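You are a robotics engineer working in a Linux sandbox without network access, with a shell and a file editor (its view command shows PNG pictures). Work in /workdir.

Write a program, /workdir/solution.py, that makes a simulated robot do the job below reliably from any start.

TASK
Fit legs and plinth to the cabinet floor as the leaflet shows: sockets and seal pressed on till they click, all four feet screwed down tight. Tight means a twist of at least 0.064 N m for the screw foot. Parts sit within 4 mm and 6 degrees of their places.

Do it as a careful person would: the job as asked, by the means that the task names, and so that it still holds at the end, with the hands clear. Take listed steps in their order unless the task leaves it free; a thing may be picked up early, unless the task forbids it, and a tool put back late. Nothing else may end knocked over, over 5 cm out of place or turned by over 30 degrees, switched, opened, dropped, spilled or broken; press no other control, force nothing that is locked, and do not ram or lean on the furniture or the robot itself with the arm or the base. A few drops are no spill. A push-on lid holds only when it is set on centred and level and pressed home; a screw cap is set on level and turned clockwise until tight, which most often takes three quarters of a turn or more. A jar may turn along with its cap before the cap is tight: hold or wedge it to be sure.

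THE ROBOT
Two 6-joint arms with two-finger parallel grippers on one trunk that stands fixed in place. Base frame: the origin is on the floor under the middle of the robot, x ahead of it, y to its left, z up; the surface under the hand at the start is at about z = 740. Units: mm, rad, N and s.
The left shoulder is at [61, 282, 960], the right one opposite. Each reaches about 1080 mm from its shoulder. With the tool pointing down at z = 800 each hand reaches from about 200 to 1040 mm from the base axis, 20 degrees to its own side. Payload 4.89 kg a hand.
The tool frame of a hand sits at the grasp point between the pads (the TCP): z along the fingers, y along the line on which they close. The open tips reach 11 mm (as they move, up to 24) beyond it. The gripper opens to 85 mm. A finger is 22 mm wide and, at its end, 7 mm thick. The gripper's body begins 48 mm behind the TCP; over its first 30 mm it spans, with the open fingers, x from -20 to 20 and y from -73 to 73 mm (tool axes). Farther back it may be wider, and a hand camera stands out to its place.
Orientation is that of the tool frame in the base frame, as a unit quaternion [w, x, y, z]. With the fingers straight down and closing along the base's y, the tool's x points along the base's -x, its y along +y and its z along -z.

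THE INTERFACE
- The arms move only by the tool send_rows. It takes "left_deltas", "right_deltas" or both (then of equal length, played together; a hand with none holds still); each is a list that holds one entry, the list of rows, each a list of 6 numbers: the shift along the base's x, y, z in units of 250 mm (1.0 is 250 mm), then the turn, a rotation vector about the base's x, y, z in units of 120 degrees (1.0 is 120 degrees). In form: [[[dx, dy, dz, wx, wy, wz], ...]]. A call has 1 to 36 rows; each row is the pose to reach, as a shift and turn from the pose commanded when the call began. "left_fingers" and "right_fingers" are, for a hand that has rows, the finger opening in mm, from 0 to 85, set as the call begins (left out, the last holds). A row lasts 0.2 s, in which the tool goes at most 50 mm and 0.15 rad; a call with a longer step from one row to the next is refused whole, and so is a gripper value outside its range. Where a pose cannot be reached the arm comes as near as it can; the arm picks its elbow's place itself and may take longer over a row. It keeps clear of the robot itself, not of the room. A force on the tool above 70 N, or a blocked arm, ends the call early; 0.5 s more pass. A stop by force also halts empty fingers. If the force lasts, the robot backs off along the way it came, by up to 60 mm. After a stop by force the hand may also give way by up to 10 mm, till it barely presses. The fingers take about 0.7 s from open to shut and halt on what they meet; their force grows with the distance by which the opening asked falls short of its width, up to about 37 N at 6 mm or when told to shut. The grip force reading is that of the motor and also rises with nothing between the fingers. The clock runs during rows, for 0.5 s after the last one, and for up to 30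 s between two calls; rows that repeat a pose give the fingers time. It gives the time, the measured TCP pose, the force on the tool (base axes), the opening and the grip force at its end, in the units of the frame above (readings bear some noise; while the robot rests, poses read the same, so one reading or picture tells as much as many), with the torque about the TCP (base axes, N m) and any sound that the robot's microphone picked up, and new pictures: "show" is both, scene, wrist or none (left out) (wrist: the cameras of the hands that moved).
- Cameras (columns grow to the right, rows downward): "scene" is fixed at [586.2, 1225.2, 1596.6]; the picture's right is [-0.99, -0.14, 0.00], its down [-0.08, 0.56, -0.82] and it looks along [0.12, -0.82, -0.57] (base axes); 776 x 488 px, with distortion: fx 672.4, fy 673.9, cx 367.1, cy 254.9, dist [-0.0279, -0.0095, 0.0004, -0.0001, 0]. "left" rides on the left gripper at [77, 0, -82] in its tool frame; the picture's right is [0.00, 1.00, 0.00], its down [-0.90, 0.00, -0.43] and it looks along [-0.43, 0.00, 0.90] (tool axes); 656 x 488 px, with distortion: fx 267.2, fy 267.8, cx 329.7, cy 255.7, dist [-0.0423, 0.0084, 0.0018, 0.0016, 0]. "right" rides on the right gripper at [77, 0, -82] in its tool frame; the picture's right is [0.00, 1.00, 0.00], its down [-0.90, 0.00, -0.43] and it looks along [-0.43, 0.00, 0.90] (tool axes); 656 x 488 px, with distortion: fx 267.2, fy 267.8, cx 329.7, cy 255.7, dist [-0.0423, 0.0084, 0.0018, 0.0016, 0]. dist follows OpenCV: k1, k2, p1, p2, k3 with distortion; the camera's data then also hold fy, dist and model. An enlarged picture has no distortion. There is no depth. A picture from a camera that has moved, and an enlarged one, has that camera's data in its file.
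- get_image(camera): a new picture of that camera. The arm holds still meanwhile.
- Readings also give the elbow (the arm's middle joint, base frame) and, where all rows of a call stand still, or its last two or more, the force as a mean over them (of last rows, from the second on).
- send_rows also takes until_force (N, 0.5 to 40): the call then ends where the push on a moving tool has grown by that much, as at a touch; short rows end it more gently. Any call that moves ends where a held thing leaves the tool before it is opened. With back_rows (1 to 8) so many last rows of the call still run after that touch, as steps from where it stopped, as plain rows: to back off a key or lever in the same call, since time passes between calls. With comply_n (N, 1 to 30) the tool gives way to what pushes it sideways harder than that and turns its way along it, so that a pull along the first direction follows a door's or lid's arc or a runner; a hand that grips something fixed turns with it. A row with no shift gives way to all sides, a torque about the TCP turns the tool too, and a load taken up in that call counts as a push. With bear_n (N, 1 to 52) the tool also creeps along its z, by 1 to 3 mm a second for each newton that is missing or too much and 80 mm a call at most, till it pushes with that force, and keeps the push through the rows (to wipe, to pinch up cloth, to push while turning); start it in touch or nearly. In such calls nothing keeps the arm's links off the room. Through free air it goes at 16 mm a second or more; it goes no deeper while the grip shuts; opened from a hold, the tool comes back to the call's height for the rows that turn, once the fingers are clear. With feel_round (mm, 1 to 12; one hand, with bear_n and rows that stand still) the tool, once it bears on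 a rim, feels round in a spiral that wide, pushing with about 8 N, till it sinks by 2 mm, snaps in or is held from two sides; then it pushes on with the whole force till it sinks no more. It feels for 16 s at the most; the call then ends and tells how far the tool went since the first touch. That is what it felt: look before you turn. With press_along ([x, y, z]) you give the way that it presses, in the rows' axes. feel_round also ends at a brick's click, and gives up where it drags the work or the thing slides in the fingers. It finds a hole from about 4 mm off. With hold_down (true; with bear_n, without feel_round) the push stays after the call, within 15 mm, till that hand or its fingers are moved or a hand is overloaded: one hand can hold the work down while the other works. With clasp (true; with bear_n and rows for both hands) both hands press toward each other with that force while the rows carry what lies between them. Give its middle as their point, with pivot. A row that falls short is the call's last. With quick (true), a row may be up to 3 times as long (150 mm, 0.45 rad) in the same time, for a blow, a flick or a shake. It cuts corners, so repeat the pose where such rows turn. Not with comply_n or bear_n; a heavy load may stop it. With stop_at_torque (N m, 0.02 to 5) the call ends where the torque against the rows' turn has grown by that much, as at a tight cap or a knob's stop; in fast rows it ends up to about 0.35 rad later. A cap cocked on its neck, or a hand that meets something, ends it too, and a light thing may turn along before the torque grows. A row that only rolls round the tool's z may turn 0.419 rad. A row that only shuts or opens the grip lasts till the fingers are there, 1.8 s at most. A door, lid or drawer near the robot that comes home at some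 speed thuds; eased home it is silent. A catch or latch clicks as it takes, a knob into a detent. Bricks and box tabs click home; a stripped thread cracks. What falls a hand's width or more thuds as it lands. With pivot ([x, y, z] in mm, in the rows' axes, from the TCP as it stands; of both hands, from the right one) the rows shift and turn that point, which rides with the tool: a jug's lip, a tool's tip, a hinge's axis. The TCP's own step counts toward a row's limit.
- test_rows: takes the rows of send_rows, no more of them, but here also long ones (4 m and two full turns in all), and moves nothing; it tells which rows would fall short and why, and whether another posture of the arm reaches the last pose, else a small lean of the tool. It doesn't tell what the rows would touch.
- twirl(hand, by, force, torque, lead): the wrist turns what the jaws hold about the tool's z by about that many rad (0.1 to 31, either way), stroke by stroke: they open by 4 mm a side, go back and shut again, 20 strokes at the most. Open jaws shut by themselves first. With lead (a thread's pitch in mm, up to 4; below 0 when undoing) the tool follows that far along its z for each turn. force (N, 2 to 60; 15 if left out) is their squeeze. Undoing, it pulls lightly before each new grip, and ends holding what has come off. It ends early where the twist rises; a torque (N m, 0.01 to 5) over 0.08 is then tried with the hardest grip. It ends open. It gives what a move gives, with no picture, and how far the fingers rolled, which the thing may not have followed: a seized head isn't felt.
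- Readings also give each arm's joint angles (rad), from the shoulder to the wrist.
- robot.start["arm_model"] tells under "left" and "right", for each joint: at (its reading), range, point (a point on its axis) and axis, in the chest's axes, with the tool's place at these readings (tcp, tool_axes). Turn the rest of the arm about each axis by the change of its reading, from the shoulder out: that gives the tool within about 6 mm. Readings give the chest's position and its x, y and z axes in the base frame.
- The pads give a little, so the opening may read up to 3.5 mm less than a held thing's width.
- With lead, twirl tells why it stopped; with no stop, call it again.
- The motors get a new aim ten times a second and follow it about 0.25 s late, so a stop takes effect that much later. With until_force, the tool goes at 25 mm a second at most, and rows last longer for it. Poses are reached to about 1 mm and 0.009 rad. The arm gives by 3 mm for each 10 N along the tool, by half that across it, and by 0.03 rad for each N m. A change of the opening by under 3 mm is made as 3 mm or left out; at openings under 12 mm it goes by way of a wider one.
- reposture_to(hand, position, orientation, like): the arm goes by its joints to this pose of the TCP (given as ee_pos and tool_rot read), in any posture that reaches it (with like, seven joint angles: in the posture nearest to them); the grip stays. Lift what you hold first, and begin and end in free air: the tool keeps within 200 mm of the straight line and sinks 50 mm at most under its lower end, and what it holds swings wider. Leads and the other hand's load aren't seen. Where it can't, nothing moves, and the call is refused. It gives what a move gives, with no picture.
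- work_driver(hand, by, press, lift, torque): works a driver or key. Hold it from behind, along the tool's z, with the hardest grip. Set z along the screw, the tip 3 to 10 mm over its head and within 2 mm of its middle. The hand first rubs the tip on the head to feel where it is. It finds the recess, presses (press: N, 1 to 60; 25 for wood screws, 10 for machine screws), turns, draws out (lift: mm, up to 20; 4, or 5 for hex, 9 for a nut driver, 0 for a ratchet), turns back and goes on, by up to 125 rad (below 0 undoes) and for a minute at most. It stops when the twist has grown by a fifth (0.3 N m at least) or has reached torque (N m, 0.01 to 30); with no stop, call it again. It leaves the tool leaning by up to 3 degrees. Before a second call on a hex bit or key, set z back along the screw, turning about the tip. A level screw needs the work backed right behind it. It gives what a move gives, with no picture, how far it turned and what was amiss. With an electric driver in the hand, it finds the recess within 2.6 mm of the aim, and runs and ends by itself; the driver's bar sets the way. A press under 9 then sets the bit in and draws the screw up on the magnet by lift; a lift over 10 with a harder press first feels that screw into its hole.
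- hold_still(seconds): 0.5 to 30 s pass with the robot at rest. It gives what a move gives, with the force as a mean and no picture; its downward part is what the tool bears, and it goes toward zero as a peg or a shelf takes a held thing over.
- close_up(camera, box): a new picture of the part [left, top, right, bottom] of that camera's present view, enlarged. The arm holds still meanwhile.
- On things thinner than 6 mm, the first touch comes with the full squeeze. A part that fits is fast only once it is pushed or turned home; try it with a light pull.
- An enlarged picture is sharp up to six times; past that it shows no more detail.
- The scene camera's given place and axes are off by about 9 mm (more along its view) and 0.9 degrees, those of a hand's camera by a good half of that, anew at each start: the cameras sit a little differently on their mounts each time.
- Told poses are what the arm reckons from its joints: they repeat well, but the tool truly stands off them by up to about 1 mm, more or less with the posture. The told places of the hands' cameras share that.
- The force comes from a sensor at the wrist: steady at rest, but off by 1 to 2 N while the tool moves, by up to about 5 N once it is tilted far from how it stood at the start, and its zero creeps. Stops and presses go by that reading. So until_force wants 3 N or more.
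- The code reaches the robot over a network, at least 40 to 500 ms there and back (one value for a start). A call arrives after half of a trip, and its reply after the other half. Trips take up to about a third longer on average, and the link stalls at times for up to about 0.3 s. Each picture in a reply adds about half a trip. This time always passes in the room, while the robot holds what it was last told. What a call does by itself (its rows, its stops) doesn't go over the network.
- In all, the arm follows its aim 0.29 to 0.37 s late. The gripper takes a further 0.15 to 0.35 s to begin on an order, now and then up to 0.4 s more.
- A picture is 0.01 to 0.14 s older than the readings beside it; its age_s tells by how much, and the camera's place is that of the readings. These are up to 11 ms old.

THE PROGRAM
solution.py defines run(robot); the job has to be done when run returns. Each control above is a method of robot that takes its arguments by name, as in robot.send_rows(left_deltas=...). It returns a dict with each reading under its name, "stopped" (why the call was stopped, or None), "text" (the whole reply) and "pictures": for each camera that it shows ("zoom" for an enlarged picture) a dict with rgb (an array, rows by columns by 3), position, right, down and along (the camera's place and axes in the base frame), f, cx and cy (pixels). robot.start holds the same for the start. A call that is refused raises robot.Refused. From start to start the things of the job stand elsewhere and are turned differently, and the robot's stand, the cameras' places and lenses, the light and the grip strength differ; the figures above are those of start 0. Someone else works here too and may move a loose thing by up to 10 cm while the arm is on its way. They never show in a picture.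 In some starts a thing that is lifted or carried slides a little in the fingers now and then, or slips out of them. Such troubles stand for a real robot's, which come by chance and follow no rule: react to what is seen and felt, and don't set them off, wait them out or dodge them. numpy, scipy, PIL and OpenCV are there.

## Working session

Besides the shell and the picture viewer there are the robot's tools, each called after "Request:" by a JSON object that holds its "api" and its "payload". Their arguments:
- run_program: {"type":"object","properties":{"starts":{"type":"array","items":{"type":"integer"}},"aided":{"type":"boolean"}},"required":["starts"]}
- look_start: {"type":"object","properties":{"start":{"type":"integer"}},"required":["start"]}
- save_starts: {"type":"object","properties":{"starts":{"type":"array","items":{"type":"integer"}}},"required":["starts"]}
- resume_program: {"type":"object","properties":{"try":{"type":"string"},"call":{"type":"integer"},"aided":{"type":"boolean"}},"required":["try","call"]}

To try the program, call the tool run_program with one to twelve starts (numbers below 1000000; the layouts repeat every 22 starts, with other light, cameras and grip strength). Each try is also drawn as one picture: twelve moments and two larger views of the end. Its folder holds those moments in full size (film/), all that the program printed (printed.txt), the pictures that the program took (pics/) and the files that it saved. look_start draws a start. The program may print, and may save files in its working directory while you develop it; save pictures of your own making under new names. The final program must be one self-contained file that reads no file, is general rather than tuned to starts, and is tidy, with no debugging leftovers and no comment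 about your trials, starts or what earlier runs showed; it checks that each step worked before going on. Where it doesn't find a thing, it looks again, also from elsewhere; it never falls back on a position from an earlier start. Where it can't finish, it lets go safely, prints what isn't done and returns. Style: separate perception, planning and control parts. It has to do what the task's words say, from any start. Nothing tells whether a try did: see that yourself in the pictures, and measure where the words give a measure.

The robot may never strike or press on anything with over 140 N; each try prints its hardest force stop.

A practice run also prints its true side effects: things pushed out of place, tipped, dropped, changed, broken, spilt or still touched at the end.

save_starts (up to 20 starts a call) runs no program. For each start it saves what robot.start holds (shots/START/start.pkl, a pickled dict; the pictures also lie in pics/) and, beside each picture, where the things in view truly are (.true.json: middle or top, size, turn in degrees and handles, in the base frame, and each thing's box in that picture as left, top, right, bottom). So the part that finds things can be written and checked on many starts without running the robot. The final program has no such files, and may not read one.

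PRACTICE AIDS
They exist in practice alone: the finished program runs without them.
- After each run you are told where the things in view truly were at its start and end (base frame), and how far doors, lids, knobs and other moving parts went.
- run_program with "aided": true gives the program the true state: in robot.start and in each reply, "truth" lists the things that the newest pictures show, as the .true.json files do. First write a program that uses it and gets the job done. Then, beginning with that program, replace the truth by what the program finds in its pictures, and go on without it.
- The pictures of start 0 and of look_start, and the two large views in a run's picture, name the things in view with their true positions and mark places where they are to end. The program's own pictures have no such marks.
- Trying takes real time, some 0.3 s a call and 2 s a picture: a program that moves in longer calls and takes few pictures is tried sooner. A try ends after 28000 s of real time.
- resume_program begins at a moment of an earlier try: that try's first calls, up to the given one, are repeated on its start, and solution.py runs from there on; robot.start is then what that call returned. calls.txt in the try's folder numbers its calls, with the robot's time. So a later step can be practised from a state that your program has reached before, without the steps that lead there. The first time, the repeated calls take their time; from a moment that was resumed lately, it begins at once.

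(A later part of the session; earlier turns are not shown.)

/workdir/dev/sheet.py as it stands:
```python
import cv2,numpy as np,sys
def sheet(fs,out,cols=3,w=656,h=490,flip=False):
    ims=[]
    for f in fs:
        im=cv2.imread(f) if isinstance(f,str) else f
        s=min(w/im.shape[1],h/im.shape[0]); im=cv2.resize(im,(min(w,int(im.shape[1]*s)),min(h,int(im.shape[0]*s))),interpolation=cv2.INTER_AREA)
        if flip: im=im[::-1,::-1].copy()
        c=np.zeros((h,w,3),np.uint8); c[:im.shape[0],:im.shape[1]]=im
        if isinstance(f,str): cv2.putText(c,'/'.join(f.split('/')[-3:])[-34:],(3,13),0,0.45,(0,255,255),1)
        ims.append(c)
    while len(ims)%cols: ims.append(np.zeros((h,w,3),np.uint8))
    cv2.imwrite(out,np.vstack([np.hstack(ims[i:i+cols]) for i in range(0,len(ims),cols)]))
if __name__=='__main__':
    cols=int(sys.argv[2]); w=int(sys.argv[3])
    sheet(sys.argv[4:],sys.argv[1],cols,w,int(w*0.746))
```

```bash
cd /workdir && sed -n 420,760p src/b_perception.py; cat src/d_control.py
```

```text
        def misfit(lump):
            sizes = lump[1]
            return abs(sizes[0] - length) + abs(sizes[1:].max() - max(others))

        poses = []
        for frame, _ in sorted(self.lumps(), key=misfit)[:places]:
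            laid = [frame @ shift(y=aside) @ turn("x", roll) @ shift(z=-shape.middle[2])
                    for aside in (0, -13, 13) for roll in (0, 90)]
            views = best_views(self.views, frame[:3, 3])
            poses.append(laid + [fit_colour(shape, guess, views, self.known) for guess in laid[:2]])
        return poses


def fit_colour(shape, guess, views, known):
    """Move a shape until its main body covers as much of its colour as it can, and little else."""
    corners, gains = next(shape.solids.corners()), []
    for view in views:
        colour = tones_of(view)[shape.tone]
        gain = colour - (1 - colour) * ~(view.blind | view.silhouette(known))
        gains.append(cv2.resize(gain, None, fx=0.5, fy=0.5, interpolation=cv2.INTER_AREA))

    def cover(pose):
        total = 0.0
        for view, gain in zip(views, gains):
            pixels = view.project(apply(pose, corners))[0].clip(-2e3, 2e3)
            outline = cv2.convexHull(np.rint(pixels * 4 - 2).astype(np.int32))
            mask = cv2.fillConvexPoly(np.zeros(gain.shape, np.uint8), outline, 1, shift=3)
            total += cv2.mean(gain, mask)[0] * cv2.countNonZero(mask)
        return total

    best = cover(guess), guess
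    moves = np.r_[np.eye(6), -np.eye(6)] * (1, 1, 1, 1 / 60, 1 / 150, 1 / 150)
    for step in np.repeat((16, 8, 4, 2), 5):
        for move in step * moves:
            pose = best[1] @ nudge(np.eye(4), move, corners.mean(0))
            best = max(best, (cover(pose), pose), key=lambda pair: pair[0])
    return best[1]


@functools.lru_cache(maxsize=None)
def template(shape):
    """Turns of a shape about its centre, with points inside it and just around it for each."""
    step = 12 if shape is TUBE else 18
    rolls = [0] if shape.round else np.arange(0, 360 / shape.folds, step)
    turns = np.array([
        turn("z", bearing) @ turn("y", tilt) @ turn("z", roll - bearing)
        for tilt in np.linspace(0, 180, 2 * round(90 / step) + 1)
        for bearing in np.linspace(0, 360, max(1, round(360 * np.sin(np.radians(tilt)) / step)),
                                   endpoint=False)
        for roll in rolls])
    points = shape.middle + np.random.default_rng(0).uniform(-1, 1, (20000, 3)) * shape.radius
    depth = np.maximum(shape.solids.distance(points), -shape.bore.distance(points))
    turns = turns @ shift(*-points[depth < 0].mean(0))
    ways = np.array([(turn("z", 137.5 * i) @ turn("y", rise))[:3, 0]
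                     for i, rise in enumerate(np.linspace(-35, 25, 70))])
    corners = apply(turns, np.concatenate(list(shape.solids.corners())))
    rim = np.stack([corners[np.arange(len(turns)), (corners @ way).argmax(1)] for way in ways], 1)
    return turns, apply(turns, points[(depth < -1) & (depth > -7)][:70]), rim + 4 * ways


def best_views(views, point, count=8):
    """The views that show a point largest."""
    seeing = [view for view in views if view.read(view.blind, point[None])[1][0]]
    return sorted(seeing, key=lambda view: norm(view.eye - point) / view.f)[:count]


def levelled(shape, pose):
    """The pose turned about its middle, till the axis that is most nearly upright is quite so."""
    axis = pose[:3, np.abs(pose[2, :3]).argmax()]
    righting = Rotation.align_vectors(UP, axis * np.sign(axis[2]))[0].as_rotvec()
    return nudge(pose, np.r_[0, 0, 0, righting], shape.centre(pose))


def best_fit(shape, guesses, views, others):
    """The best fit from rough guesses, and from the turned poses that it is easily taken for."""
    middle, rounds = shape.centre(guesses[0]), (11, 7, 4, 2.5, 1.5)
    views, others = best_views(views, middle), others.near(middle, shape.radius + 60)
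    best = max((fit_edges(shape, guess, views, others, rounds) for guess in guesses),
               key=lambda fit: fit.merit)
    if best.quality < 0.24:
        return best
    rivals = [best] + [fit_edges(shape, best.pose @ twist, views, others, (6, 3, 1.5))
                       for twist in shape.lookalikes]
    rivals += [fit_edges(shape, levelled(shape, fit.pose), views, others, rounds[1:],
                         (10, 10, 10, 0.005, 0.005, 0.3))
               for fit in sorted(rivals, key=lambda fit: -fit.merit)[:4]]
    best = max(rivals, key=lambda fit: fit.rank)
    for step in (40, 40, 20, 10) if shape.long else ():
        slid = [fit_edges(shape, best.pose @ shift(way * step), views, others, (6, 3, 1.5))
                for way in (-1, 1)]
        best = max([best] + slid, key=lambda fit: fit.rank)
    return best


def find_things(wanted, views, floor, region, known):
    """Find things in a region of the floor's frame; wanted is a list of their shapes.

    Clear cases are taken first, and what is left is searched for with more and more care.
    """
    wanted, found = list(wanted), []
    fixed = (BENCH + TRAY + FIXTURES + FLOOR.solids).grown(-1).moved(floor)
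    panel = box(-142, 142, -162, 162, -18, 12).moved(floor)
    for tone in ("blue", "white", "red", "grey"):
        hull = None
        for each, least in ((1, 0.5), (4, 0.45), (12, 0.42), (36, 0.36)):
            shapes = [shape for shape in dict.fromkeys(wanted) if shape.tone == tone]
            if not shapes:
                break
            hull = hull or Hull(tone, views, floor, region,
                                known + panel if tone == "white" else known)
            spare = min(2 + each // 2, 8)
            fits = [(shape, best_fit(shape, guesses, views, known + fixed)) for shape in shapes
                    for guesses in hull.proposals(shape, wanted.count(shape) + spare, each)]
            for shape, fit in sorted(fits, key=lambda pair: -pair[1].merit):
                skin = apply(fit.pose, shape.skin)
                clash = (known.distance(skin) < 0) | (fixed.distance(skin) < -3)
                rests = (known + fixed).distance(skin).min() < 6
                clear = fit.quality > least + 0.14 * shape.long
                if shape in wanted and clear and clash.mean() < 0.06 and rests:
                    wanted.remove(shape)
                    found.append(Thing(shape, fit.pose))
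                    log('  found', shape.name, shape.centre(fit.pose).round(1), f'lean {lean(fit.pose):.0f} q {fit.quality:.2f}')  # DEV
                    known += shape.solids.moved(fit.pose)
                    hull.clear(shape.solids.moved(fit.pose))
    return found


@dataclass(eq=False)
class Thing:
    """A part of the kit, or another thing in the room."""
    shape: Shape
    pose: np.ndarray
    seat: int = None      # the number of the seat that it has been fitted to
    fast: bool = False    # it has snapped in or is screwed down
    jammed: bool = False  # it sits on a seat, but does not go home

    @property
    def centre(self):
        return self.shape.centre(self.pose)

    @property
    def skin(self):
        return apply(self.pose, self.shape.skin)

    @property
    def solids(self):
        return self.shape.solids.moved(self.pose)


class Scene:
    """Where things are believed to be."""

    REGION = (-215, -600, -30), (330, 600, 130)

    def __init__(self, floor):
        self.floor = Thing(FLOOR, floor)
        self.leaflet = None
        self.things = []
        self.missed = []   # places where a thing has been looked for in vain
        self.spurned = []  # tool poses at which a hand has failed to take hold

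    def loose(self, shape=None):
        return [thing for thing in self.things
                if thing.seat is None and shape in (None, thing.shape)]

    def fitted(self, shape=None):
        return [thing for thing in self.things
                if thing.seat is not None and shape in (None, thing.shape)]

    def missing(self):
        """The shapes of the parts whose place is not known."""
        return [shape for shape, seats in SEATS.items()
                for _ in seats[sum(thing.shape is shape for thing in self.things):]]

    def vacant(self):
        """The seats that are still to be filled, in the leaflet's order."""
        filled = [(thing.shape, thing.seat) for thing in self.fitted()]
        return [(shape, number) for shape, seats in SEATS.items() for number in range(len(seats))
                if (shape, number) not in filled]

    def seat(self, shape, number):
        """Where a part belongs; the seal's place is on the board, wherever that stands."""
        boards = self.fitted(BOARD) if shape is SEAL else []
        base = boards[0].pose @ inv(SEATS[BOARD][0]) if boards else self.floor.pose
        return base @ SEATS[shape][number]

    def place(self, thing):
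        """Where on the floor a fitted part belongs."""
        return thing.shape.twin_near(self.floor.pose @ SEATS[thing.shape][thing.seat], thing.pose)

    def astray(self, limits):
        """The fitted parts that are off their places by more than their shapes' limits."""
        return [thing for shape, limit in limits.items() for thing in self.fitted(shape)
                if np.any(np.greater(shape.differs(thing.pose, self.place(thing)), limit))]

    def rise_over_seat(self, thing, number):
        """How high a thing is over a seat; infinite if it is not in line with it."""
        seat = self.seat(thing.shape, number)
        offset = thing.centre - thing.shape.centre(seat)
        in_line = norm(offset[:2]) < 6 and thing.shape.differs(thing.pose, seat)[1] < 6
        return offset[2] if in_line and offset[2] > -5 else np.inf

    def marks(self, shape, number):
        """The host of a part, with those of its edge points that lie where the part enters."""
        zone = JOINTS[shape].zone.moved(self.seat(shape, number))
        edges = [(host, apply(host.pose, host.shape.edges[:, :3]))
                 for host in [self.floor] + self.fitted()]
        found = [(host, points[zone.distance(points) < 0]) for host, points in edges]
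        return max(found, key=lambda pair: len(pair[1]))

    def furniture(self):
        """What stands fixed, or the room in which the leaflet may stand while it is not found."""
        fixed = (BENCH + TRAY + FIXTURES).moved(self.floor.pose)
        if self.leaflet:
            return fixed + self.leaflet.solids
        return fixed + box(200, 495, -600, 600, -90, 240).moved(self.floor.pose)

    def obstacles(self, but=None):
        return self.furniture() + joined(thing.solids for thing in [self.floor] + self.things
                                         if thing is not but)

    def headroom(self):
        """The room in which a thing may stand unseen, and which an empty hand keeps out of."""
        return box(-400, 700, -800, 800, -400, 112).moved(self.floor.pose)

    def refit(self, thing, views, slack, guesses=(), reaches=((3, 1.5, 1), (7, 4, 2, 1.5, 1))):
        """Fit a thing anew, near to where it is believed to be or to other guesses."""
        others = self.obstacles(thing).near(thing.centre, thing.shape.radius + 150).grown(-1)
        fits = [fit_edges(thing.shape, guess, views, others, rounds, slack)
                for guess in (thing.pose, *guesses) for rounds in reaches]
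        return max(fits,
                   key=lambda fit: fit.quality * fit.samples ** 0.15 + 0.05 * (fit is fits[0]))

    def gone(self, things, views):
        """Those of the things that near views should show in their places, but do not."""
        gone = []
        for thing in things:
            near = [view for view in best_views(views, thing.centre)
                    if norm(view.eye - thing.centre) < 440]
            fit = self.refit(thing, near, (1.5, 0.03),
                             reaches=[(3, 1.5) if thing.seat is None else (6, 3, 1.5)])
            doubted = any(norm(thing.centre - place) < 4 for place in self.missed)
            if fit.samples > 60 and fit.quality < 0.45: log("   watch", thing.shape.name, thing.seat, thing.centre.round(), f"{fit.quality:.2f}/{fit.samples}")  # DEV
            if fit.samples > 60 and fit.quality < 0.25 and not doubted:
                gone.append(thing)
        return gone

    def forget(self, thing):
        self.things.remove(thing)
        self.missed.append(thing.centre)

    def follow_floor(self, views):
        """The tray lies loose; if it has been shifted, the floor and its parts have gone along."""
        floor, views = self.floor, best_views(views, self.floor.centre, 6)
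        slack, reaches = (30, 30, 0.05, 1e-4, 1e-4, 0.1), [(14, 8, 4, 2)]
        fit = self.refit(floor, views, slack, reaches=reaches)
        log(f"  floor q {fit.quality:.2f}/{fit.samples}", diff(FLOOR, floor.pose, fit.pose))  # DEV
        if fit.quality < 0.35:
            around = [floor.pose @ shift(x, y) @ turn("z", yaw)
                      for x, y, yaw in grid(range(-48, 49, 16), range(-48, 49, 16), (-6, 0, 6))]
            fit = self.refit(floor, views, slack, around, reaches)
            log(f"  floor q {fit.quality:.2f}/{fit.samples}", diff(FLOOR, floor.pose, fit.pose))  # DEV
        shifted = norm(floor.skin - apply(fit.pose, FLOOR.skin), axis=1).max() > 5
        if shifted and fit.quality > 0.38 and fit.samples > 150:
            self.move_floor(fit.pose)

    def move_floor(self, pose):
        move = pose @ inv(self.floor.pose)
        for thing in [self.floor] + self.fitted():
            thing.pose = move @ thing.pose

    def gauge(self, views):
        """Measure the floor and the plinth in the same pictures; tell whether they show.

        What the arm and its camera are off by then hardly enters the plinth's place on the floor.
        """
        base = self.refit(Thing(BASE, self.floor.pose), views, (3, 3, 2, 0.002, 0.002, 0.02))
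        log(f"  base q {base.quality:.2f}/{base.samples}", diff(FLOOR, self.floor.pose, base.pose))  # DEV
        if base.quality < 0.35:
            return False
        self.move_floor(base.pose)
        for board in self.fitted(BOARD):
            fit = self.refit(board, views, (3, 3, 0.5, 0.01, 0.02, 0.1))
            log(f"  gauge board q {fit.quality:.2f}/{fit.samples}", diff(BOARD, self.place(board), fit.pose))  # DEV
            if fit.quality < 0.35:
                return False
            board.pose = fit.pose
        for seal in self.fitted(SEAL):
            seal.pose = self.seat(SEAL, 0)
        return True

    def gauge_clip(self, clip, view):
        """Measure how far a fitted clip is turned on its tube; tell whether it shows."""
        place = self.place(clip)
        fit = self.refit(clip, [view], (2, 2, 0.3, 0.004, 0.004, 0.05),
                         [place @ turn("z", yaw) for yaw in range(-12, 13, 3)], [(3, 1.5, 1, 1)])
        log(f"  gauge clip {clip.seat} q {fit.quality:.2f}/{fit.samples}", diff(CLIP, place, fit.pose))  # DEV
        snap("pin", view, CLIP, fit.pose)  # DEV
        if fit.quality > 0.35:
            clip.pose = place @ turn("z", heading(inv(place) @ fit.pose))
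        return fit.quality > 0.35 or fit.samples < 50

    def find_seated(self, views):
        """A part that is nowhere else to be found may sit on the seat that is next in turn."""
        for shape, number in self.vacant()[:1]:
            thing = Thing(shape, self.seat(shape, number))
            if shape in self.missing() and all(norm(thing.centre - other.centre) > 20
                                               for other in self.loose(shape)):
                fit = self.refit(thing, best_views(views, thing.centre), (2, 0.03),
                                 [shift(z=rise) @ thing.pose for rise in (5, 10, 15)])
                log(f"  seated? {shape.name} q {fit.quality:.2f}/{fit.samples}", diff(shape, thing.pose, fit.pose))  # DEV
                if fit.quality > 0.5 + 0.08 * shape.long:
                    self.things.append(Thing(shape, fit.pose))

    def discover(self, views):
        """Bring the scene up to date with pictures taken from many sides."""
        floor = self.floor.pose
        for view in views:
            view.tray = tray_colour(view, floor)
        views = [view for view in views if view.tray is not None]
        if not self.leaflet:
            pose = find_leaflet(views, floor)
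            self.leaflet = None if pose is None else Thing(LEAFLET, pose)
        for thing in self.gone([thing for thing in self.things if not thing.fast], views):
            self.forget(thing)
        known = joined(thing.solids for thing in [self.leaflet, *self.things] if thing)
        self.things += find_things(self.missing(), views, floor, self.REGION, known)
        self.find_seated(views)


# ======================================================================================
# Control
# ======================================================================================

class Trouble(Exception):
    """A step did not work out as planned."""


class Arm:
    """One arm with its gripper and its camera."""

    def __init__(self, robot, side):
        self.robot, self.side = robot, side
        self.kinematics = Kinematics(robot.start, side)
        self.note(robot.start)
        self.sample = View(robot.start["pictures"][side])
        self.mount = inv(self.pose) @ self.sample.told
        self.correction = np.eye(4)
        self.load = Load(WIDE_OPEN)
        self.width = None
        self.sounds = []

    def note(self, reply):
        """Take over the readings of a reply."""
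        side, self.reply = self.side, reply
        self.pose = shift(*reply[side + "_ee_pos"])
        self.pose[:3, :3] = Rotation.from_quat(np.roll(reply[side + "_tool_rot"], -1)).as_matrix()
        self.joints = np.array(reply[side + "_joint angles"])[Kinematics.FREE]
        self.gap = reply[side + "_finger_gap"]
        self.force = np.array(reply.get(side + "_mean force", reply[side + "_force"]))

    def solids(self):
        _, corners = self.kinematics.chain(self.joints)
        return (hand_solids(round(self.gap)).moved(self.pose)
                + joined(rod_between(a, b, 65).grown(10) for a, b in zip(corners, corners[1:])))

    def sight(self, tool):
        """A view that only tells where things would show with the tool in this pose."""
        self.sample.pose = tool @ self.mount @ self.correction
        return self.sample

    def view(self, picture):
        hand = (finger_solids(round(self.gap)) + PALM).moved(self.pose)
        return View(picture, self.correction, hand)

    def look(self):
        return self.view(self.robot.get_image(camera=self.side)["pictures"][self.side])

    def zoom(self, points):
        """An enlarged picture that frames these points."""
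        size = self.sample.size
        pixels = self.sight(self.pose).project(points)[0].clip(0, size)
        half = np.clip(((np.ptp(pixels, axis=0) + 30) / size).max(), 1 / 5, 0.98) * size / 2
        middle = np.clip((pixels.min(0) + pixels.max(0)) / 2, half, size - half)
        frame = [int(value) for value in (*(middle - half), *(middle + half))]
        return self.view(self.robot.close_up(camera=self.side, box=frame)["pictures"]["zoom"])

    def call(self, name, **arguments):
        """Give the robot an order; tell whether it was carried out to its end."""
        try:
            self.note(getattr(self.robot, name)(**arguments))
        except self.robot.Refused as refusal:
            raise Trouble(f"the robot refused: {refusal}") from None
        text = self.reply["text"]
        self.sounds += [line for line in text.splitlines() if line.startswith("heard")]
        if self.reply["stopped"] or "out of reach" in text or "heard" in text or "leant" in text:  # DEV
            log("    !", [l[:130] for l in text.splitlines() if any(k in l for k in ("stopped", "leant", "reach", "heard", "felt", "roll", "stroke", "feel"))])  # DEV
        CLOCK[0] = self.reply["clock"]  # DEV
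        if self.width and self.gap < self.width - 7:
            self.width = None
            raise Trouble(f"the {self.side} hand has lost what it held")
        return not (self.reply["stopped"] or "out of reach" in text or "leant" in text)

    def play(self, poses, fingers=None, **options):
        """Send the tool through poses, one to a row; tell whether it got to the last."""
        if fingers is not None:
            options[self.side + "_fingers"] = float(fingers)
        while poses:
            lead = self.line(poses[0], 48, 0.145)[:-1]
            batch = list(itertools.takewhile(
                lambda pose: norm(turn_between(self.pose, pose)) < 2.8, (lead + poses)[:36]))
            poses = (lead + poses)[len(batch):]
            rows = [np.r_[(pose[:3, 3] - self.pose[:3, 3]) / 250,
                          turn_between(self.pose, pose) / np.radians(120)].tolist()
                    for pose in batch]
            if not self.call("send_rows", **{self.side + "_deltas": [rows]}, **options):
                return False
        return True

    def line(self, goal, step, angle=0.06):
        rows = max(norm(goal[:3, 3] - self.pose[:3, 3]) / step,
                   norm(turn_between(self.pose, goal)) / angle, 1e-6)
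        return [blend(self.pose, goal, share) for share in spaced(0, 1, 1 / rows)[1:]]

    def pass_through(self, poses, **options):
        """Go through poses that should be free; if the arm is held up, it backs off a little."""
        passed = [self.pose] + poses
        if (self.play(poses + poses[-1:], **options)
                and norm(poses[-1][:3, 3] - self.pose[:3, 3]) < 5):
            return
        gaps = [norm(pose[:3, 3] - self.pose[:3, 3]) for pose in passed]
        behind = [k for k in range(np.argmin(gaps)) if gaps[k] > 6]
        if behind:
            self.play(self.line(passed[behind[-1]], 10), until_force=15)
        raise Trouble(f"the {self.side} arm was stopped on its way")

    def follow(self, path, wary=False):
        """Follow a planned path; with a load, or where it is tight, slowly and only to a touch."""
        wary = wary or self.width is not None
        tight = ndimage.maximum_filter1d([wary or gap < 12 for _, gap in path], 3)
        for slow, stretch in itertools.groupby(zip(tight, path), key=lambda row: row[0]):
            self.pass_through([pose for _, (pose, _) in stretch],
                              **({"until_force": 10} if slow else {}))

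    def move(self, goal):
        """Go straight to a pose nearby, and make up for what the arm falls short."""
        self.pass_through(self.line(goal, 10, 0.04), until_force=10)
        if norm(goal[:3, 3] - self.pose[:3, 3]) > 0.2 or norm(turn_between(self.pose, goal)) > 2e-3:
            self.play([goal] * 2)

    def way_to(self, goal, obstacles, berth=0.5):
        return plan_path(self.kinematics, self.joints, goal, self.load, obstacles, berth)

    def travel(self, goal, obstacles, wary=False):
        path = self.way_to(goal, obstacles)
        if path is None:
            raise Trouble(f"there is no free way for the {self.side} arm")
        self.follow(path, wary)

    def grope(self, goal, force, step=5.0):
        """Go slowly to a pose, but stop at a touch; tell whether the way was free."""
        return self.play(self.line(goal, step), until_force=force)

    def grip(self, width):
        """Shut the fingers; tell whether they hold something of that width."""
        self.play([self.pose], fingers=0)
        self.width = width if abs(self.gap + 1 - width) < 4 else None
        return self.width is not None

    def open(self, opening):
        self.width, self.load = None, Load(opening)
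        if abs(self.gap - opening) > 1.5:
            self.play([self.pose], fingers=opening)

    def weigh(self):
        """The steady reading of the force sensor."""
        self.play([self.pose] * 2)
        return self.force

    def press(self, force, poses=None, **options):
        """Bear straight down, standing still or going through poses."""
        self.play(poses or [self.pose] * 12, bear_n=float(force), press_along=[0, 0, -1], **options)

    def unload(self, zero):
        """Let the arm spring back, till the tool bears no more than it did in free air."""
        for _ in range(6):
            strain = (self.weigh() - zero)[2]
            if strain < 3:
                break
            self.play([shift(z=0.33 * (strain - 1)) @ self.pose] * 2)

    def heard(self, *words):
        return any(word in sound for sound in self.sounds for word in words)
```

```bash
cd /workdir && cat dev/lost.py; cat /tmp/v9.py; cat dev/job_drop.py; ls runs/021_start96; grep -n "" runs/021_start96/dev.txt | tail -120
```

```text
"""a scene with the first n parts fitted, and the views of a later stretch of a run"""
import sys; sys.path.insert(0,'/workdir/dev')
from data import *
def later(run,a,b):
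    lib.LOG[0]=False
    views,floor,truth,R=load(run,54); corr={v.side:inv(v.told)@v.pose for v in views}
    arms={s:Arm(R,s) for s in('left','right')}; out=[]
    for n,(name,kw,r) in enumerate(R.log[:b+1]):
        if 'left_ee_pos' in r:
            for x in arms.values(): x.note(r)
        if n>=a and name=='get_image':
            x=arms[kw['camera']]; x.correction=corr[x.side]; out.append(x.view(with_pixels(run,n,r)['pictures'][x.side]))
    return [v for v in views if not v.zoomed],out,floor,R
def setup(run,a,b,nfit,keep=()):
    first,views,floor,R=later('runs/'+run,a,b)
    sc=Scene(floor)
    for v in first+views: v.tray=tray_colour(v,floor)
    sc.leaflet=Thing(LEAFLET,find_leaflet([v for v in first if v.tray is not None],floor))
    for sh,k in sc.vacant()[:nfit]: sc.things.append(Thing(sh,sc.seat(sh,k),k,True))
    lib.LOG[0]=True
    truth={(t['name'],tuple(t['centre'])):t for _,_,r in R.log[a:b+1] for t in r.get('truth',[])}
    return sc,[v for v in views if v.tray is not None],list(truth.values())
import sys; sys.path.insert(0,'/workdir/dev')
from lost import *
def rng(run,t0,t1):
    L=pickle.load(open(f'runs/{run}/log.pkl','rb')); clock=0; out=[]
    for n,(name,kw,r) in enumerate(L):
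        clock=r.get('clock',clock)
        if name=='get_image' and t0<clock<t1: out.append(n)
    return out[0],out[-1]
for run,a,b,n in (('020_start76',653,661,15),('020_start76',663,691,15),('020_start78',705,713,15),('020_start78',715,743,15),('020_start79',634,642,15),('020_start79',644,672,15),('020_start77',*rng('020_start77',1796,1817.5),14),('020_start84',*rng('020_start84',2681.5,2715),15)):
    sc,views,truth=setup(run,a,b,n); print(run,len(views),[(t['centre'],t['tilt']) for t in truth if 'seal' in t['name'] or 'board' in t['name'] and n==14]); sc.discover(views)


class _Dropper:
    """Dev only: lets go of some carried parts on the way, unknown to the program."""

    def __init__(self, robot):
        self._robot, self.start, self.Refused = robot, robot.start, robot.Refused
        self.rng = np.random.default_rng(int(abs(sum(robot.start["left_ee_pos"]) + sum(robot.start["right_ee_pos"])) * 10))
        kinds = [SOCKET, TUBE, CLIP, FOOT, BOARD, SEAL]
        self.todo = {kinds[k]: self.rng.integers(len(SEATS[kinds[k]])) for k in self.rng.choice(6, DROPS, False, np.array(WEIGHTS) / sum(WEIGHTS))}
        self.fitter, self.transfer, self.left = None, None, None
        log("DROPS", {s.name: int(n) for s, n in self.todo.items()})

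    def __getattr__(self, name):
        return getattr(self._robot, name)

    def send_rows(self, **kw):
        transfer = self.fitter.carried
        side = "left" if "left_deltas" in kw else "right"
        if transfer and transfer.arm.side == side and transfer.arm.width and kw.get("until_force") in (10, 14):
            shape = transfer.thing.shape
            if shape in self.todo and len(self.fitter.scene.fitted(shape)) >= self.todo[shape]:
                if transfer is not self.transfer:
                    way = norm(transfer.end.pose[:3, 3] - transfer.thing.pose[:3, 3])
                    self.transfer, self.left = transfer, self.rng.uniform(30, 45 + way)
                rows = np.array(kw[side + "_deltas"][0])
                done = np.cumsum(norm(np.diff(np.r_[[[0, 0, 0]], rows[:, :3]], axis=0), axis=1)) * 250
                if done[-1] > self.left:
                    count = max(1, int(np.searchsorted(done, self.left)))
                    reply = self._robot.send_rows(**dict(kw, **{side + "_deltas": [rows[:count].tolist()]}))
                    del self.todo[shape]
                    log("DROP", shape.name, reply[side + "_ee_pos"], reply["clock"])
                    print("[dev] dropped", shape.name)
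                    for gap in (min(85, transfer.width + 14), 0):
                        reply = self._robot.send_rows(**{side + "_deltas": [[[0.0] * 6] * 3], side + "_fingers": float(gap)})
                    return dict(reply, stopped="the held thing left the tool")
                self.left -= done[-1]
        return self._robot.send_rows(**kw)


DROPS, WEIGHTS = 1, (1, 1, 1, 0.5, 1.2, 6)
_Fitter = Fitter


def Fitter(robot):
    dropper = _Dropper(robot)
    dropper.fitter = _Fitter(dropper)
    return dropper.fitter
calls.txt
dev.txt
film
film.png
log.pkl
pics
printed.txt
s001_look_socket.jpg
s002_hand_socket.jpg
s003_hand_socket.jpg
s004_host_floor.jpg
s005_look_socket.jpg
s006_hand_socket.jpg
s007_hand_socket.jpg
s008_host_floor.jpg
s009_look_socket.jpg
s010_hand_socket.jpg
s011_hand_socket.jpg
s012_host_floor.jpg
s013_look_socket.jpg
s014_hand_socket.jpg
s015_hand_socket.jpg
s016_host_floor.jpg
s017_look_tube.jpg
s018_hand_tube.jpg
s019_hand_tube.jpg
s020_host_socket.jpg
s021_look_tube.jpg
s022_look_tube.jpg
s023_hand_tube.jpg
s024_hand_tube.jpg
s025_host_socket.jpg
s026_look_tube.jpg
s027_look_tube.jpg
s028_hand_tube.jpg
s029_look_tube.jpg
s030_hand_tube.jpg
s031_hand_tube.jpg
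s032_look_tube.jpg
s033_look_tube.jpg
s034_hand_tube.jpg
s035_hand_tube.jpg
s036_host_socket.jpg
s037_look_tube.jpg
solution.py
42:  in hand q 0.76/174 d[-0.2 -0.3 -0.5] r[ 0.   0.  -0.2]
43:  host q 0.77/22 d[-0.6 -0.1 -0. ] r[ 0. -0.  0.]
44:    ! ["stopped in row 6 (left hand): the force on the tool changed by as much as was asked; the commanded pose now lies on the row's line"]
45:  touch h 8.4 [ 0.6 -0.4] [-0.  -0.3 -0.8]
46:    16 N h 6.1 [-3.7  0.7 11.7]
47:    24 N h 4.6 [-6.3  1.5 21.6]
48:    ! ['heard: snap']
49:    33 N h 0.1 [-9.3  1.2 28.2]
50:  press h 0.1 [ 0.3 -0.5] [-9.3  1.2 28.2]
51:  unloaded h -0.0 [ 0.3 -0.3] [-0.6  0.2  2.8]
52:  off seat d[-0.6 -0.1  0. ] r[0. 0. 0.]
53:leg socket 2 [240 s]: left from [752. 521. 766.] tilt 0 cost 0.2 
54:  inspect q 0.71/214 d[ 0.7  0.1 -0.5] r[ 0.8 -0.4  0.4]
55:  at grasp [0.1 0.3 0.1]
56:  lifted 44.1 [-0.1  0.7 -0.1]
57:  in hand q 0.77/186 d[-0.5  0.1  0.2] r[-0.2 -0.4  0.1]
58:  in hand q 0.80/186 d[ 0.1 -0.4 -0.6] r[ 0.1 -0.1 -0.1]
59:  host q 0.79/22 d[-1.2 -0.5 -0. ] r[ 0.  -0.  -0.1]
60:    ! ["stopped in row 6 (left hand): the force on the tool changed by as much as was asked; the commanded pose now lies on the row's line"]
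61:  touch h 6.7 [ 0.3 -0.4] [ 0.7 -0.4 -1.9]
62:    16 N h 4.0 [-2.3  1.2 12. ]
63:    ! ['heard: snap']
64:    24 N h 0.1 [-3.4  2.  20.3]
65:  press h 0.1 [ 0.2 -0.6] [-3.4  2.  20.3]
66:  unloaded h 0.1 [ 0.1 -0.4] [-0.  -0.3  0.5]
67:  off seat d[-1.4 -0.3  0. ] r[ 0.   0.  -0.1]
68:leg socket 3 [325 s]: left from [675. 310. 770.] tilt 0 cost 0.3 
69:  inspect q 0.82/230 d[0.3 0.  0.5] r[0.3 0.9 0.2]
70:  at grasp [-0.3  0.2  0.5]
71:  lifted 43.5 [ 0.6 -1.8 -1.2]
72:  in hand q 0.88/186 d[-0.7 -0.3  0.1] r[-0.2 -0.1  0.1]
73:  in hand q 0.78/188 d[ 1.3 -0.5  0.3] r[ 0.1 -0.1 -0.1]
74:  host q 0.77/22 d[-0.9  0.8 -0.1] r[-0.  -0.  -0.1]
75:    ! ["stopped in row 6 (left hand): the force on the tool changed by as much as was asked; the commanded pose now lies on the row's line"]
76:  touch h 7.2 [1.  0.4] [ 1.2 -0.7 -3.4]
77:    16 N h 4.5 [-1.5 -0.4 11.8]
78:    ! ['heard: snap']
79:    24 N h -0.1 [-4.6  0.3 19.6]
80:  press h -0.1 [1.  0.1] [-4.6  0.3 19.6]
81:  unloaded h -0.3 [0.6 0.3] [ 2.3 -1.6  2.1]
82:  off seat d[-0.8  0.9  0. ] r[ 0.   0.  -0.1]
83:leg tube 0 [388 s]: left from [929. 334. 801.] tilt 10 cost 0.2 
84:  inspect q 0.84/172 d[ 0.1 -0.4 -0.2] r[-0.1 -0.2 -0.2]
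85:  at grasp [0.1 0.1 0.1]
86:  lifted 31.9 [-0.1 -1.  -0.5]
87:  in hand q 0.79/143 d[-0.4 -0.6  0.1] r[ 0.  -0.   0.3]
88:  in hand q 0.79/145 d[ 0.1 -0.   0.1] r[ 0.1  0.  -0. ]
89:  host q 0.81/193 d[-1.6 -0.  -0.1] r[ 0.   0.3 -0.1]
90:    ! ["stopped in row 11 (left hand): the force on the tool changed by as much as was asked; the commanded pose now lies on the row's lin"]
91:  touch h 0.3 [-0.2  0. ] [ 0.3 -0.4  1. ]
92:  inspect q 0.86/125 d[-0.7  0.3  0.1] r[-0.1  0.3 -0.1]
93:  off seat d[-2.4  0.4  0.4] r[ 0.1  0.3 -0.4]
94:leg tube 1 [448 s]: left from [846. 574. 755.] tilt 30 cost 3.7 
95:  inspect q 0.76/187 d[ 0.3  0.2 -0.1] r[-0.3  0.3 -0. ]
96:  at grasp [ 0.2  0.2 -0. ]
97:  lifted 31.9 [ 0.   2.3 -0.7]
98:  in hand q 0.75/184 d[ 0.2 -0.5  0.3] r[-0.1  0.5 -0.2]
99:  in hand q 0.81/163 d[-0.  -0.7  0.5] r[ 0.1  0.7 -0. ]
100:  host q 0.88/180 d[-0.6 -0.1 -0. ] r[0.4 0.1 0.1]
101:    ! ["stopped in row 11 (left hand): the force on the tool changed by as much as was asked; the commanded pose now lies on the row's lin"]
102:  touch h 0.2 [ 0.  -0.2] [ 0.5 -0.   1.2]
103:  inspect q 0.80/125 d[-0.7  0.5 -0.2] r[-0.3  0.6  0.1]
104:  off seat d[-1.1  0.2  0.1] r[0.  0.3 0.1]
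105:leg tube 2 [515 s]: left from [1013.  411.  755.] tilt 105 cost 13.4 rest
106:  inspect q 0.73/234 d[ 1.  -0.6  0.2] r[-0.4  0.3 -0.3]
107:  at grasp [-0.  -0.   0.4]
108:  lifted 31.9 [ 0.4 -1.3 -0.7]
109:  in hand q 0.74/211 d[-0.  -0.8  0.3] r[ 1.1 -0.9 -0.4]
110:DROP leg tube [904.2, 331.9, 827.0] 564.8
111:    ! []
112:TROUBLE the left hand has lost what it held 568.6
113:  search [895. 333. 811.] ['leg tube']
114:   watch plinth clip None [836. 302. 763.] 0.22/980
115:  found plinth clip [832.1 290.  762.6] lean 1 q 0.73
116:  found leg tube [891.5 337.  766.7] lean 89 q 0.69
117:leg tube 2 [593 s]: left from [1014.  222.  757.] tilt 120 cost 14.1 rest
118:  inspect q 0.76/208 d[ 0.7 -1.2 -1.2] r[-0.1  0.1 -0.3]
119:  at grasp [-0.5 -0.1 -0.1]
120:  lifted 31.9 [ 0.4  0.1 -0.5]
121:  first q 0.61/192 d[-1.1 -0.8  1.3] r[ 0.7 -0.3 -0.5]
122:  slid? q 0.59/187 d[-1.9 -0.8  1.7] r[ 1.6  0.5 -0.9]
123:  in hand q 0.68/194 d[-2.3 -0.7  2.1] r[ 1.3 -0.6 -0.9]
124:  in hand q 0.71/194 d[0.3 0.  0.1] r[-0.1  0.  -0. ]
125:    ! ["stopped in row 7 (left hand): the force on the tool changed by as much as was asked; the commanded pose now lies on the row's line"]
126:  inspect q 0.81/211 d[ 0.1 -1.8 -0.3] r[ 5.  -1.2  0.1]
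127:leg tube 2 [659 s]: left from [735. 288. 767.] tilt 60 cost 5.6 
128:  inspect q 0.76/168 d[-0.3  0.3  0.3] r[0.4 0.5 0.1]
129:  at grasp [-0.6  0.4 -0.4]
130:  lifted 31.9 [ 0.9  0.4 -0.7]
131:  in hand q 0.69/154 d[ 0.2 -0.3  0.3] r[-0.6  0.8 -0.3]
132:  in hand q 0.70/152 d[ 1.1 -0.3 -0.1] r[0.6 0.6 0.1]
133:  host q 0.87/145 d[-1.   0.1 -0.1] r[-0.2 -0.  -0.1]
134:    ! ["stopped in row 6 (left hand): the force on the tool changed by as much as was asked; the commanded pose now lies on the row's line"]
135:  touch h 19.8 [-0.  -0.1] [ 0.5 -0.7 -0.9]
136:  feel h 0.4 [-2.2 -2.6] [ 0.7 -0.9  7.1]
137:  unloaded h 0.5 [-2.4 -2.5] [ 5.8 -1.   1.4]
138:  inspect q 0.66/118 d[ 0.3  1.4 -1.4] r[-1.9 -1.6 -0.2]
139:  off seat d[-2.8 -0.1 -0.6] r[ 0.1 -2.8 -0.1]
140:TROUBLE no way is found to bring a leg tube to its place 761.4
141:  search [892. 337. 767.] ['leg tube']
142:  found leg tube [891.6 337.  767.2] lean 89 q 0.69
143:TROUBLE no way is found to bring a leg tube to its place 783.6
144:  search [892. 337. 767.] ['leg tube']
145:  found leg tube [891.4 337.2 766.7] lean 89 q 0.69
146:TROUBLE no way is found to bring a leg tube to its place 802.8
147:  search [891. 337. 767.] ['leg tube']
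148:  found leg tube [891.4 337.  767.1] lean 90 q 0.68
149:TROUBLE no way is found to bring a leg tube to its place 822.0
150:  search [891. 337. 767.] ['leg tube']
151:  found leg tube [891.4 337.1 767. ] lean 90 q 0.69
152:TROUBLE no way is found to bring a leg tube to its place 841.2
153:  search [891. 337. 767.] ['leg tube']
154:  found leg tube [891.4 337.1 766.9] lean 89 q 0.69
155:TROUBLE no way is found to bring a leg tube to its place 860.4
156:  search [891. 337. 767.] ['leg tube']
157:  found leg tube [891.5 337.  767.1] lean 89 q 0.69
158:TROUBLE no way is found to bring a leg tube to its place 879.5
159:  search [891. 337. 767.] ['leg tube']
160:  found leg tube [891.5 337.  766.9] lean 89 q 0.67
161:TROUBLE no way is found to bring a leg tube to its place 898.6
```

View /workdir/runs/021_start96/film.png

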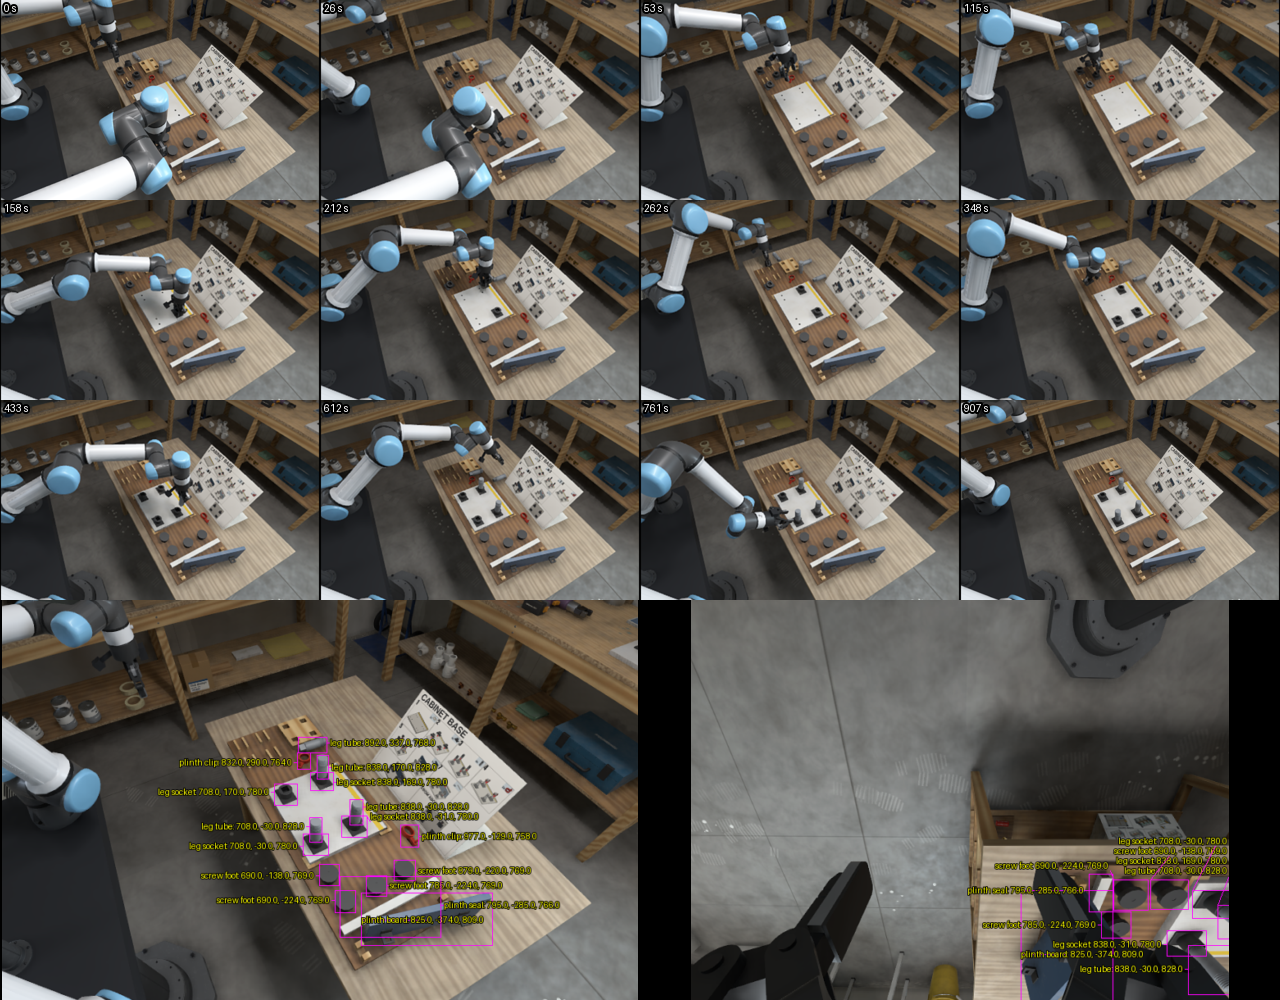

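```bash
cd /workdir && ls runs/021_start96/pics | tail -8; cat dev/test_fallen.py; cat dev/data.py; cat dev/ed.py
```

```text
419_left.json
419_left.png
421_left.json
421_left.png
424_left.json
424_left.png
426_left.json
426_left.png
"""planning from fallen poses"""
import sys; sys.argv,args=sys.argv[:1],sys.argv[1:]
from mock import *
from scipy.spatial import ConvexHull
def rests_of(shape):
    """stable resting turns by convex hull"""
    pts=np.concatenate(list(shape.solids.corners())); rng=np.random.default_rng(0)
    P=shape.middle+rng.uniform(-1,1,(200000,3))*shape.radius; com=P[(shape.solids.distance(P)<0)&(shape.bore.distance(P)>0)].mean(0)
    h=ConvexHull(pts); out=[]
    for eq,tri in zip(h.equations,h.simplices):
        n=eq[:3]; foot=com-(n@com+eq[3])*n; A=pts[tri]
        w=np.linalg.lstsq(np.r_[A.T,np.ones((1,3))],np.r_[foot,1],rcond=None)[0]
        if w.min()>-0.02 and all(np.degrees(np.arccos(np.clip(n@(t[:3,:3]@m),-1,1)))>16 for m,_ in out for t in shape.twins()):
            out.append((n,-(n@com+eq[3])))
    return [(spin(Rotation.align_vectors(-UP,n)[0].as_rotvec()),h) for n,h in out]
if __name__=='__main__':
  run=args[0]; names=args[1:]
  for shape in SEATS:
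    if names and not any(n in shape.name for n in names): continue
    for rest,h in rests_of(shape):
        res=[]
        for k,(x,y,z,yaw) in enumerate([(40,230,TRAY_Z,20),(20,-230,TRAY_Z,170),(-20,0,0,100),(0,520,BENCH_Z,0)] if shape is not BOARD else [(0,225,TRAY_Z,0),(0,-240,TRAY_Z,170),(0,-240,TRAY_Z,10),(0,520,BENCH_Z,0)]):
            M=Mock(run); F=Dry(M); F.scene=sc=scene_of(run); F.out=[]
            while sc.vacant()[0][0] is not shape:
                sh,seat=sc.vacant()[0]; t=sc.loose(sh)[0]; t.pose=sc.seat(sh,seat); t.seat=seat
            t=sc.loose(shape)[0]
            for o in sc.loose():
                if o is not t and (shape is BOARD or not o.shape.long): sc.things.remove(o)
            pose=turn('z',yaw)@rest@shift(*-shape.middle); pose=shift(x,y,z-apply(pose,np.concatenate(list(shape.solids.corners())))[:,2].min())@pose
            t.pose=sc.floor.pose@pose
            if sc.obstacles(t).distance(t.skin).min()<-2: res.append('clash'); continue
            t0=time.time(); F.fill(shape,0); res.append(' '.join(o for o in F.out if o[0] not in 'gxv^' or ':' in o).replace('no way is found to bring a ','NOWAY ')[:60]+' %.0fs'%(time.time()-t0))
        print(shape.name,'lean %.0f'%lean(rest),'up',rest[2,:3].round(1),'h %.0f'%h,res,flush=True)
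import sys,pickle,glob,json,time,os
sys.path.insert(0,'/workdir/dev')
from lib import *
import lib
from sheet import sheet
np.set_printoptions(precision=2,suppress=True,linewidth=170)
class Refused(Exception): pass
@functools.lru_cache(None)
def files(run):
    log=pickle.load(open(run+'/log.pkl','rb')); out={}
    fs={k:sorted(glob.glob(f'{run}/pics/*_{k}.png'),key=lambda f:int(os.path.basename(f).split('_')[0])) for k in('left','right','scene','zoom')}
    for n,(_,_,r) in enumerate(log):
        for k in r.get('pictures',{}):
            out[n,k]=fs[k].pop(0) if fs[k] else None
    return out
def with_pixels(run,n,reply):
    r=dict(reply); r['pictures']={k:dict(v,rgb=cv2.imread(files(run)[n,k])[:,:,::-1].copy()) for k,v in reply.get('pictures',{}).items()}
    return r
class Replay:
    Refused=Refused
    def __init__(s,run,strict=True):
        s.run=run; s.log=pickle.load(open(run+'/log.pkl','rb')); s.n=0; s.start=with_pixels(run,0,s.log[0][2]); s.strict=strict
    def __getattr__(s,name):
        def call(**kw):
            s.n+=1
            if s.n>=len(s.log): raise SystemExit('end of log')
            nm,k,r=s.log[s.n]
            if nm!=name: raise SystemExit(f'diverged at {s.n}: {name} vs {nm}')
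            if 'refused' in r: raise Refused(r['refused'])
            return with_pixels(s.run,s.n,r)
        return call
def load(run,upto=10**9):
    """views of a survey run, calibrated"""
    R=Replay(run); arms={s:Arm(R,s) for s in('left','right')}; views=[]; truth={}
    for n,(name,kw,r) in enumerate(R.log[:upto]):
        if 'left_ee_pos' in r:
            for a in arms.values(): a.note(r)
        for t in r.get('truth',[]):
            if not any(u['name']==t['name'] and norm(np.subtract(u['centre'],t['centre']))<5 for u in truth.values()): truth[len(truth)]=t
        if name in('get_image','close_up') and kw['camera']!='scene':
            a=arms[kw['camera']]; p=with_pixels(run,n,r)['pictures']; v=a.view(next(iter(p.values()))); v.side=a.side; v.n=n; v.zoomed=name=='close_up'; v.tool=a.pose; v.gap=a.gap; views.append(v)
    start=[arms[s].sample for s in arms]
    fresh=[Arm(R,s) for s in arms]
    floor=find_floor([a.view(R.start['pictures'][a.side]) for a in fresh]+[View(R.start['pictures']['scene'])],770.)
    floors=[]
    for s in('right','left'):
        mine=[v for v in views if v.side==s]
        res=calibrate([v for v in mine if not v.zoomed][:9],floor)
        if res is None: print('no calibration',run,s); continue
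        arms[s].correction,floor=res; floors.append(floor)
        for v in mine: v.pose=v.told@res[0]
    return views,blend(floors[0],floors[-1],0.5),list(truth.values()),R
def tru(run):
    n=int(run.split('start')[-1])%22; seen={}
    for f in glob.glob(f'/workdir/shots/{n}/pics/*.true.json'):
        for t in json.load(open(f))['things']: seen[(t['name'],tuple(t['centre']))]=t
    return list(seen.values())
def draw(view,shape,pose,im,col=(0,255,0),s=1):
    e=shape.outline(apply(inv(pose),view.eye[None])[0]); P=apply(pose,e[:,:3])
    vis=~shape.solids.grown(-0.7).moved(pose).hide(P,view.eye)
    uv,d=view.project(P[vis])
    for u in uv[d>20]: cv2.circle(im,tuple(np.rint(((u+.5)*s-.5)*16).clip(-1e6,1e6).astype(int)),8,col,-1,cv2.LINE_AA,4)
def bgr(v,s=1,gamma=0.75):
    im=(255*(v.rgb[:,:,::-1]/255.)**gamma).astype(np.uint8)
    return cv2.resize(im,None,fx=s,fy=s,interpolation=cv2.INTER_CUBIC) if s!=1 else np.ascontiguousarray(im)
KIND={'leg socket':SOCKET,'leg tube':TUBE,'plinth clip':CLIP,'screw foot':FOOT,'plinth board':BOARD,'plinth seal':SEAL}
def truth_pose(t):
    sh=KIND[t['name']]
    if t['tilt']>0: return None
    yaw=t['yaw']+(90 if sh is CLIP else 0)+(180 if sh is BOARD else 0)
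    return shift(*t['centre'])@turn('z',yaw)@shift(*-sh.middle)
def crop(view,shape,pose,size=300,col=(0,255,0),extra=()):
    c,d=view.project(apply(pose,shape.middle[None])); r=shape.radius*view.f/d[0]*1.15; s=size/2/r
    M=np.array([[s,0,size/2-s*c[0,0]],[0,s,size/2-s*c[0,1]]])
    im=cv2.warpAffine(bgr(view),M,(size,size),flags=cv2.INTER_CUBIC)
    for sh,ps,cl in [(shape,pose,col)]+list(extra):
        if cl is None: continue
        e=sh.outline(apply(inv(ps),view.eye[None])[0]); P=apply(ps,e[:,:3])
        vis=~(sh.solids.grown(-0.7).moved(ps)+view.blockers).hide(P,view.eye)
        for u in view.project(P[vis])[0]@M[:,:2].T+M[:,2]: cv2.circle(im,tuple(np.rint(u*16).clip(-1e6,1e6).astype(int)),10,cl,-1,cv2.LINE_AA,4)
    return im
def toned(views,floor):
    out=[]
    for v in views:
        if v.zoomed: continue
        t=tray_colour(v,floor)
        if t is not None: v.tray=t; v.tones=tones_of(v); out.append(v)
    return out
CORR0={'left':np.array([-2.79,1.32,-0.46,8.57,-0.64,2.18]),'right':np.array([2.59,0.58,-2.65,8.2,-3.24,1.99])}
OFF0={'left':np.array([0.58,-0.52,-0.78]),'right':np.array([0.41,-0.94,-0.37])}
def view0(run,n,side):
    f=glob.glob(f'/workdir/runs/{run}_start0/pics/{n:03d}_*.png')[0]; d=json.load(open(f[:-4]+'.json')); d['rgb']=cv2.imread(f)[:,:,::-1].copy()
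    c=CORR0[side]; v=View(d,shift(*c[:3])@spin(c[3:]/1e3)); v.pose=shift(*-OFF0[side])@v.pose; return v
G='/workdir/src/a_geometry.py'; P='/workdir/src/b_perception.py'; C='/workdir/src/c_planning.py'; D='/workdir/src/d_control.py'; J='/workdir/src/e_job.py'
def sub(path, old, new, count=1):
    s=open(path).read(); assert s.count(old)>=1, (path, old[:60]); open(path,'w').write(s.replace(old,new,count))
def between(path, a, b, new):
    s=open(path).read(); i=s.index(a); j=s.index(b,i) if b else len(s); open(path,'w').write(s[:i]+new+s[j:])
```

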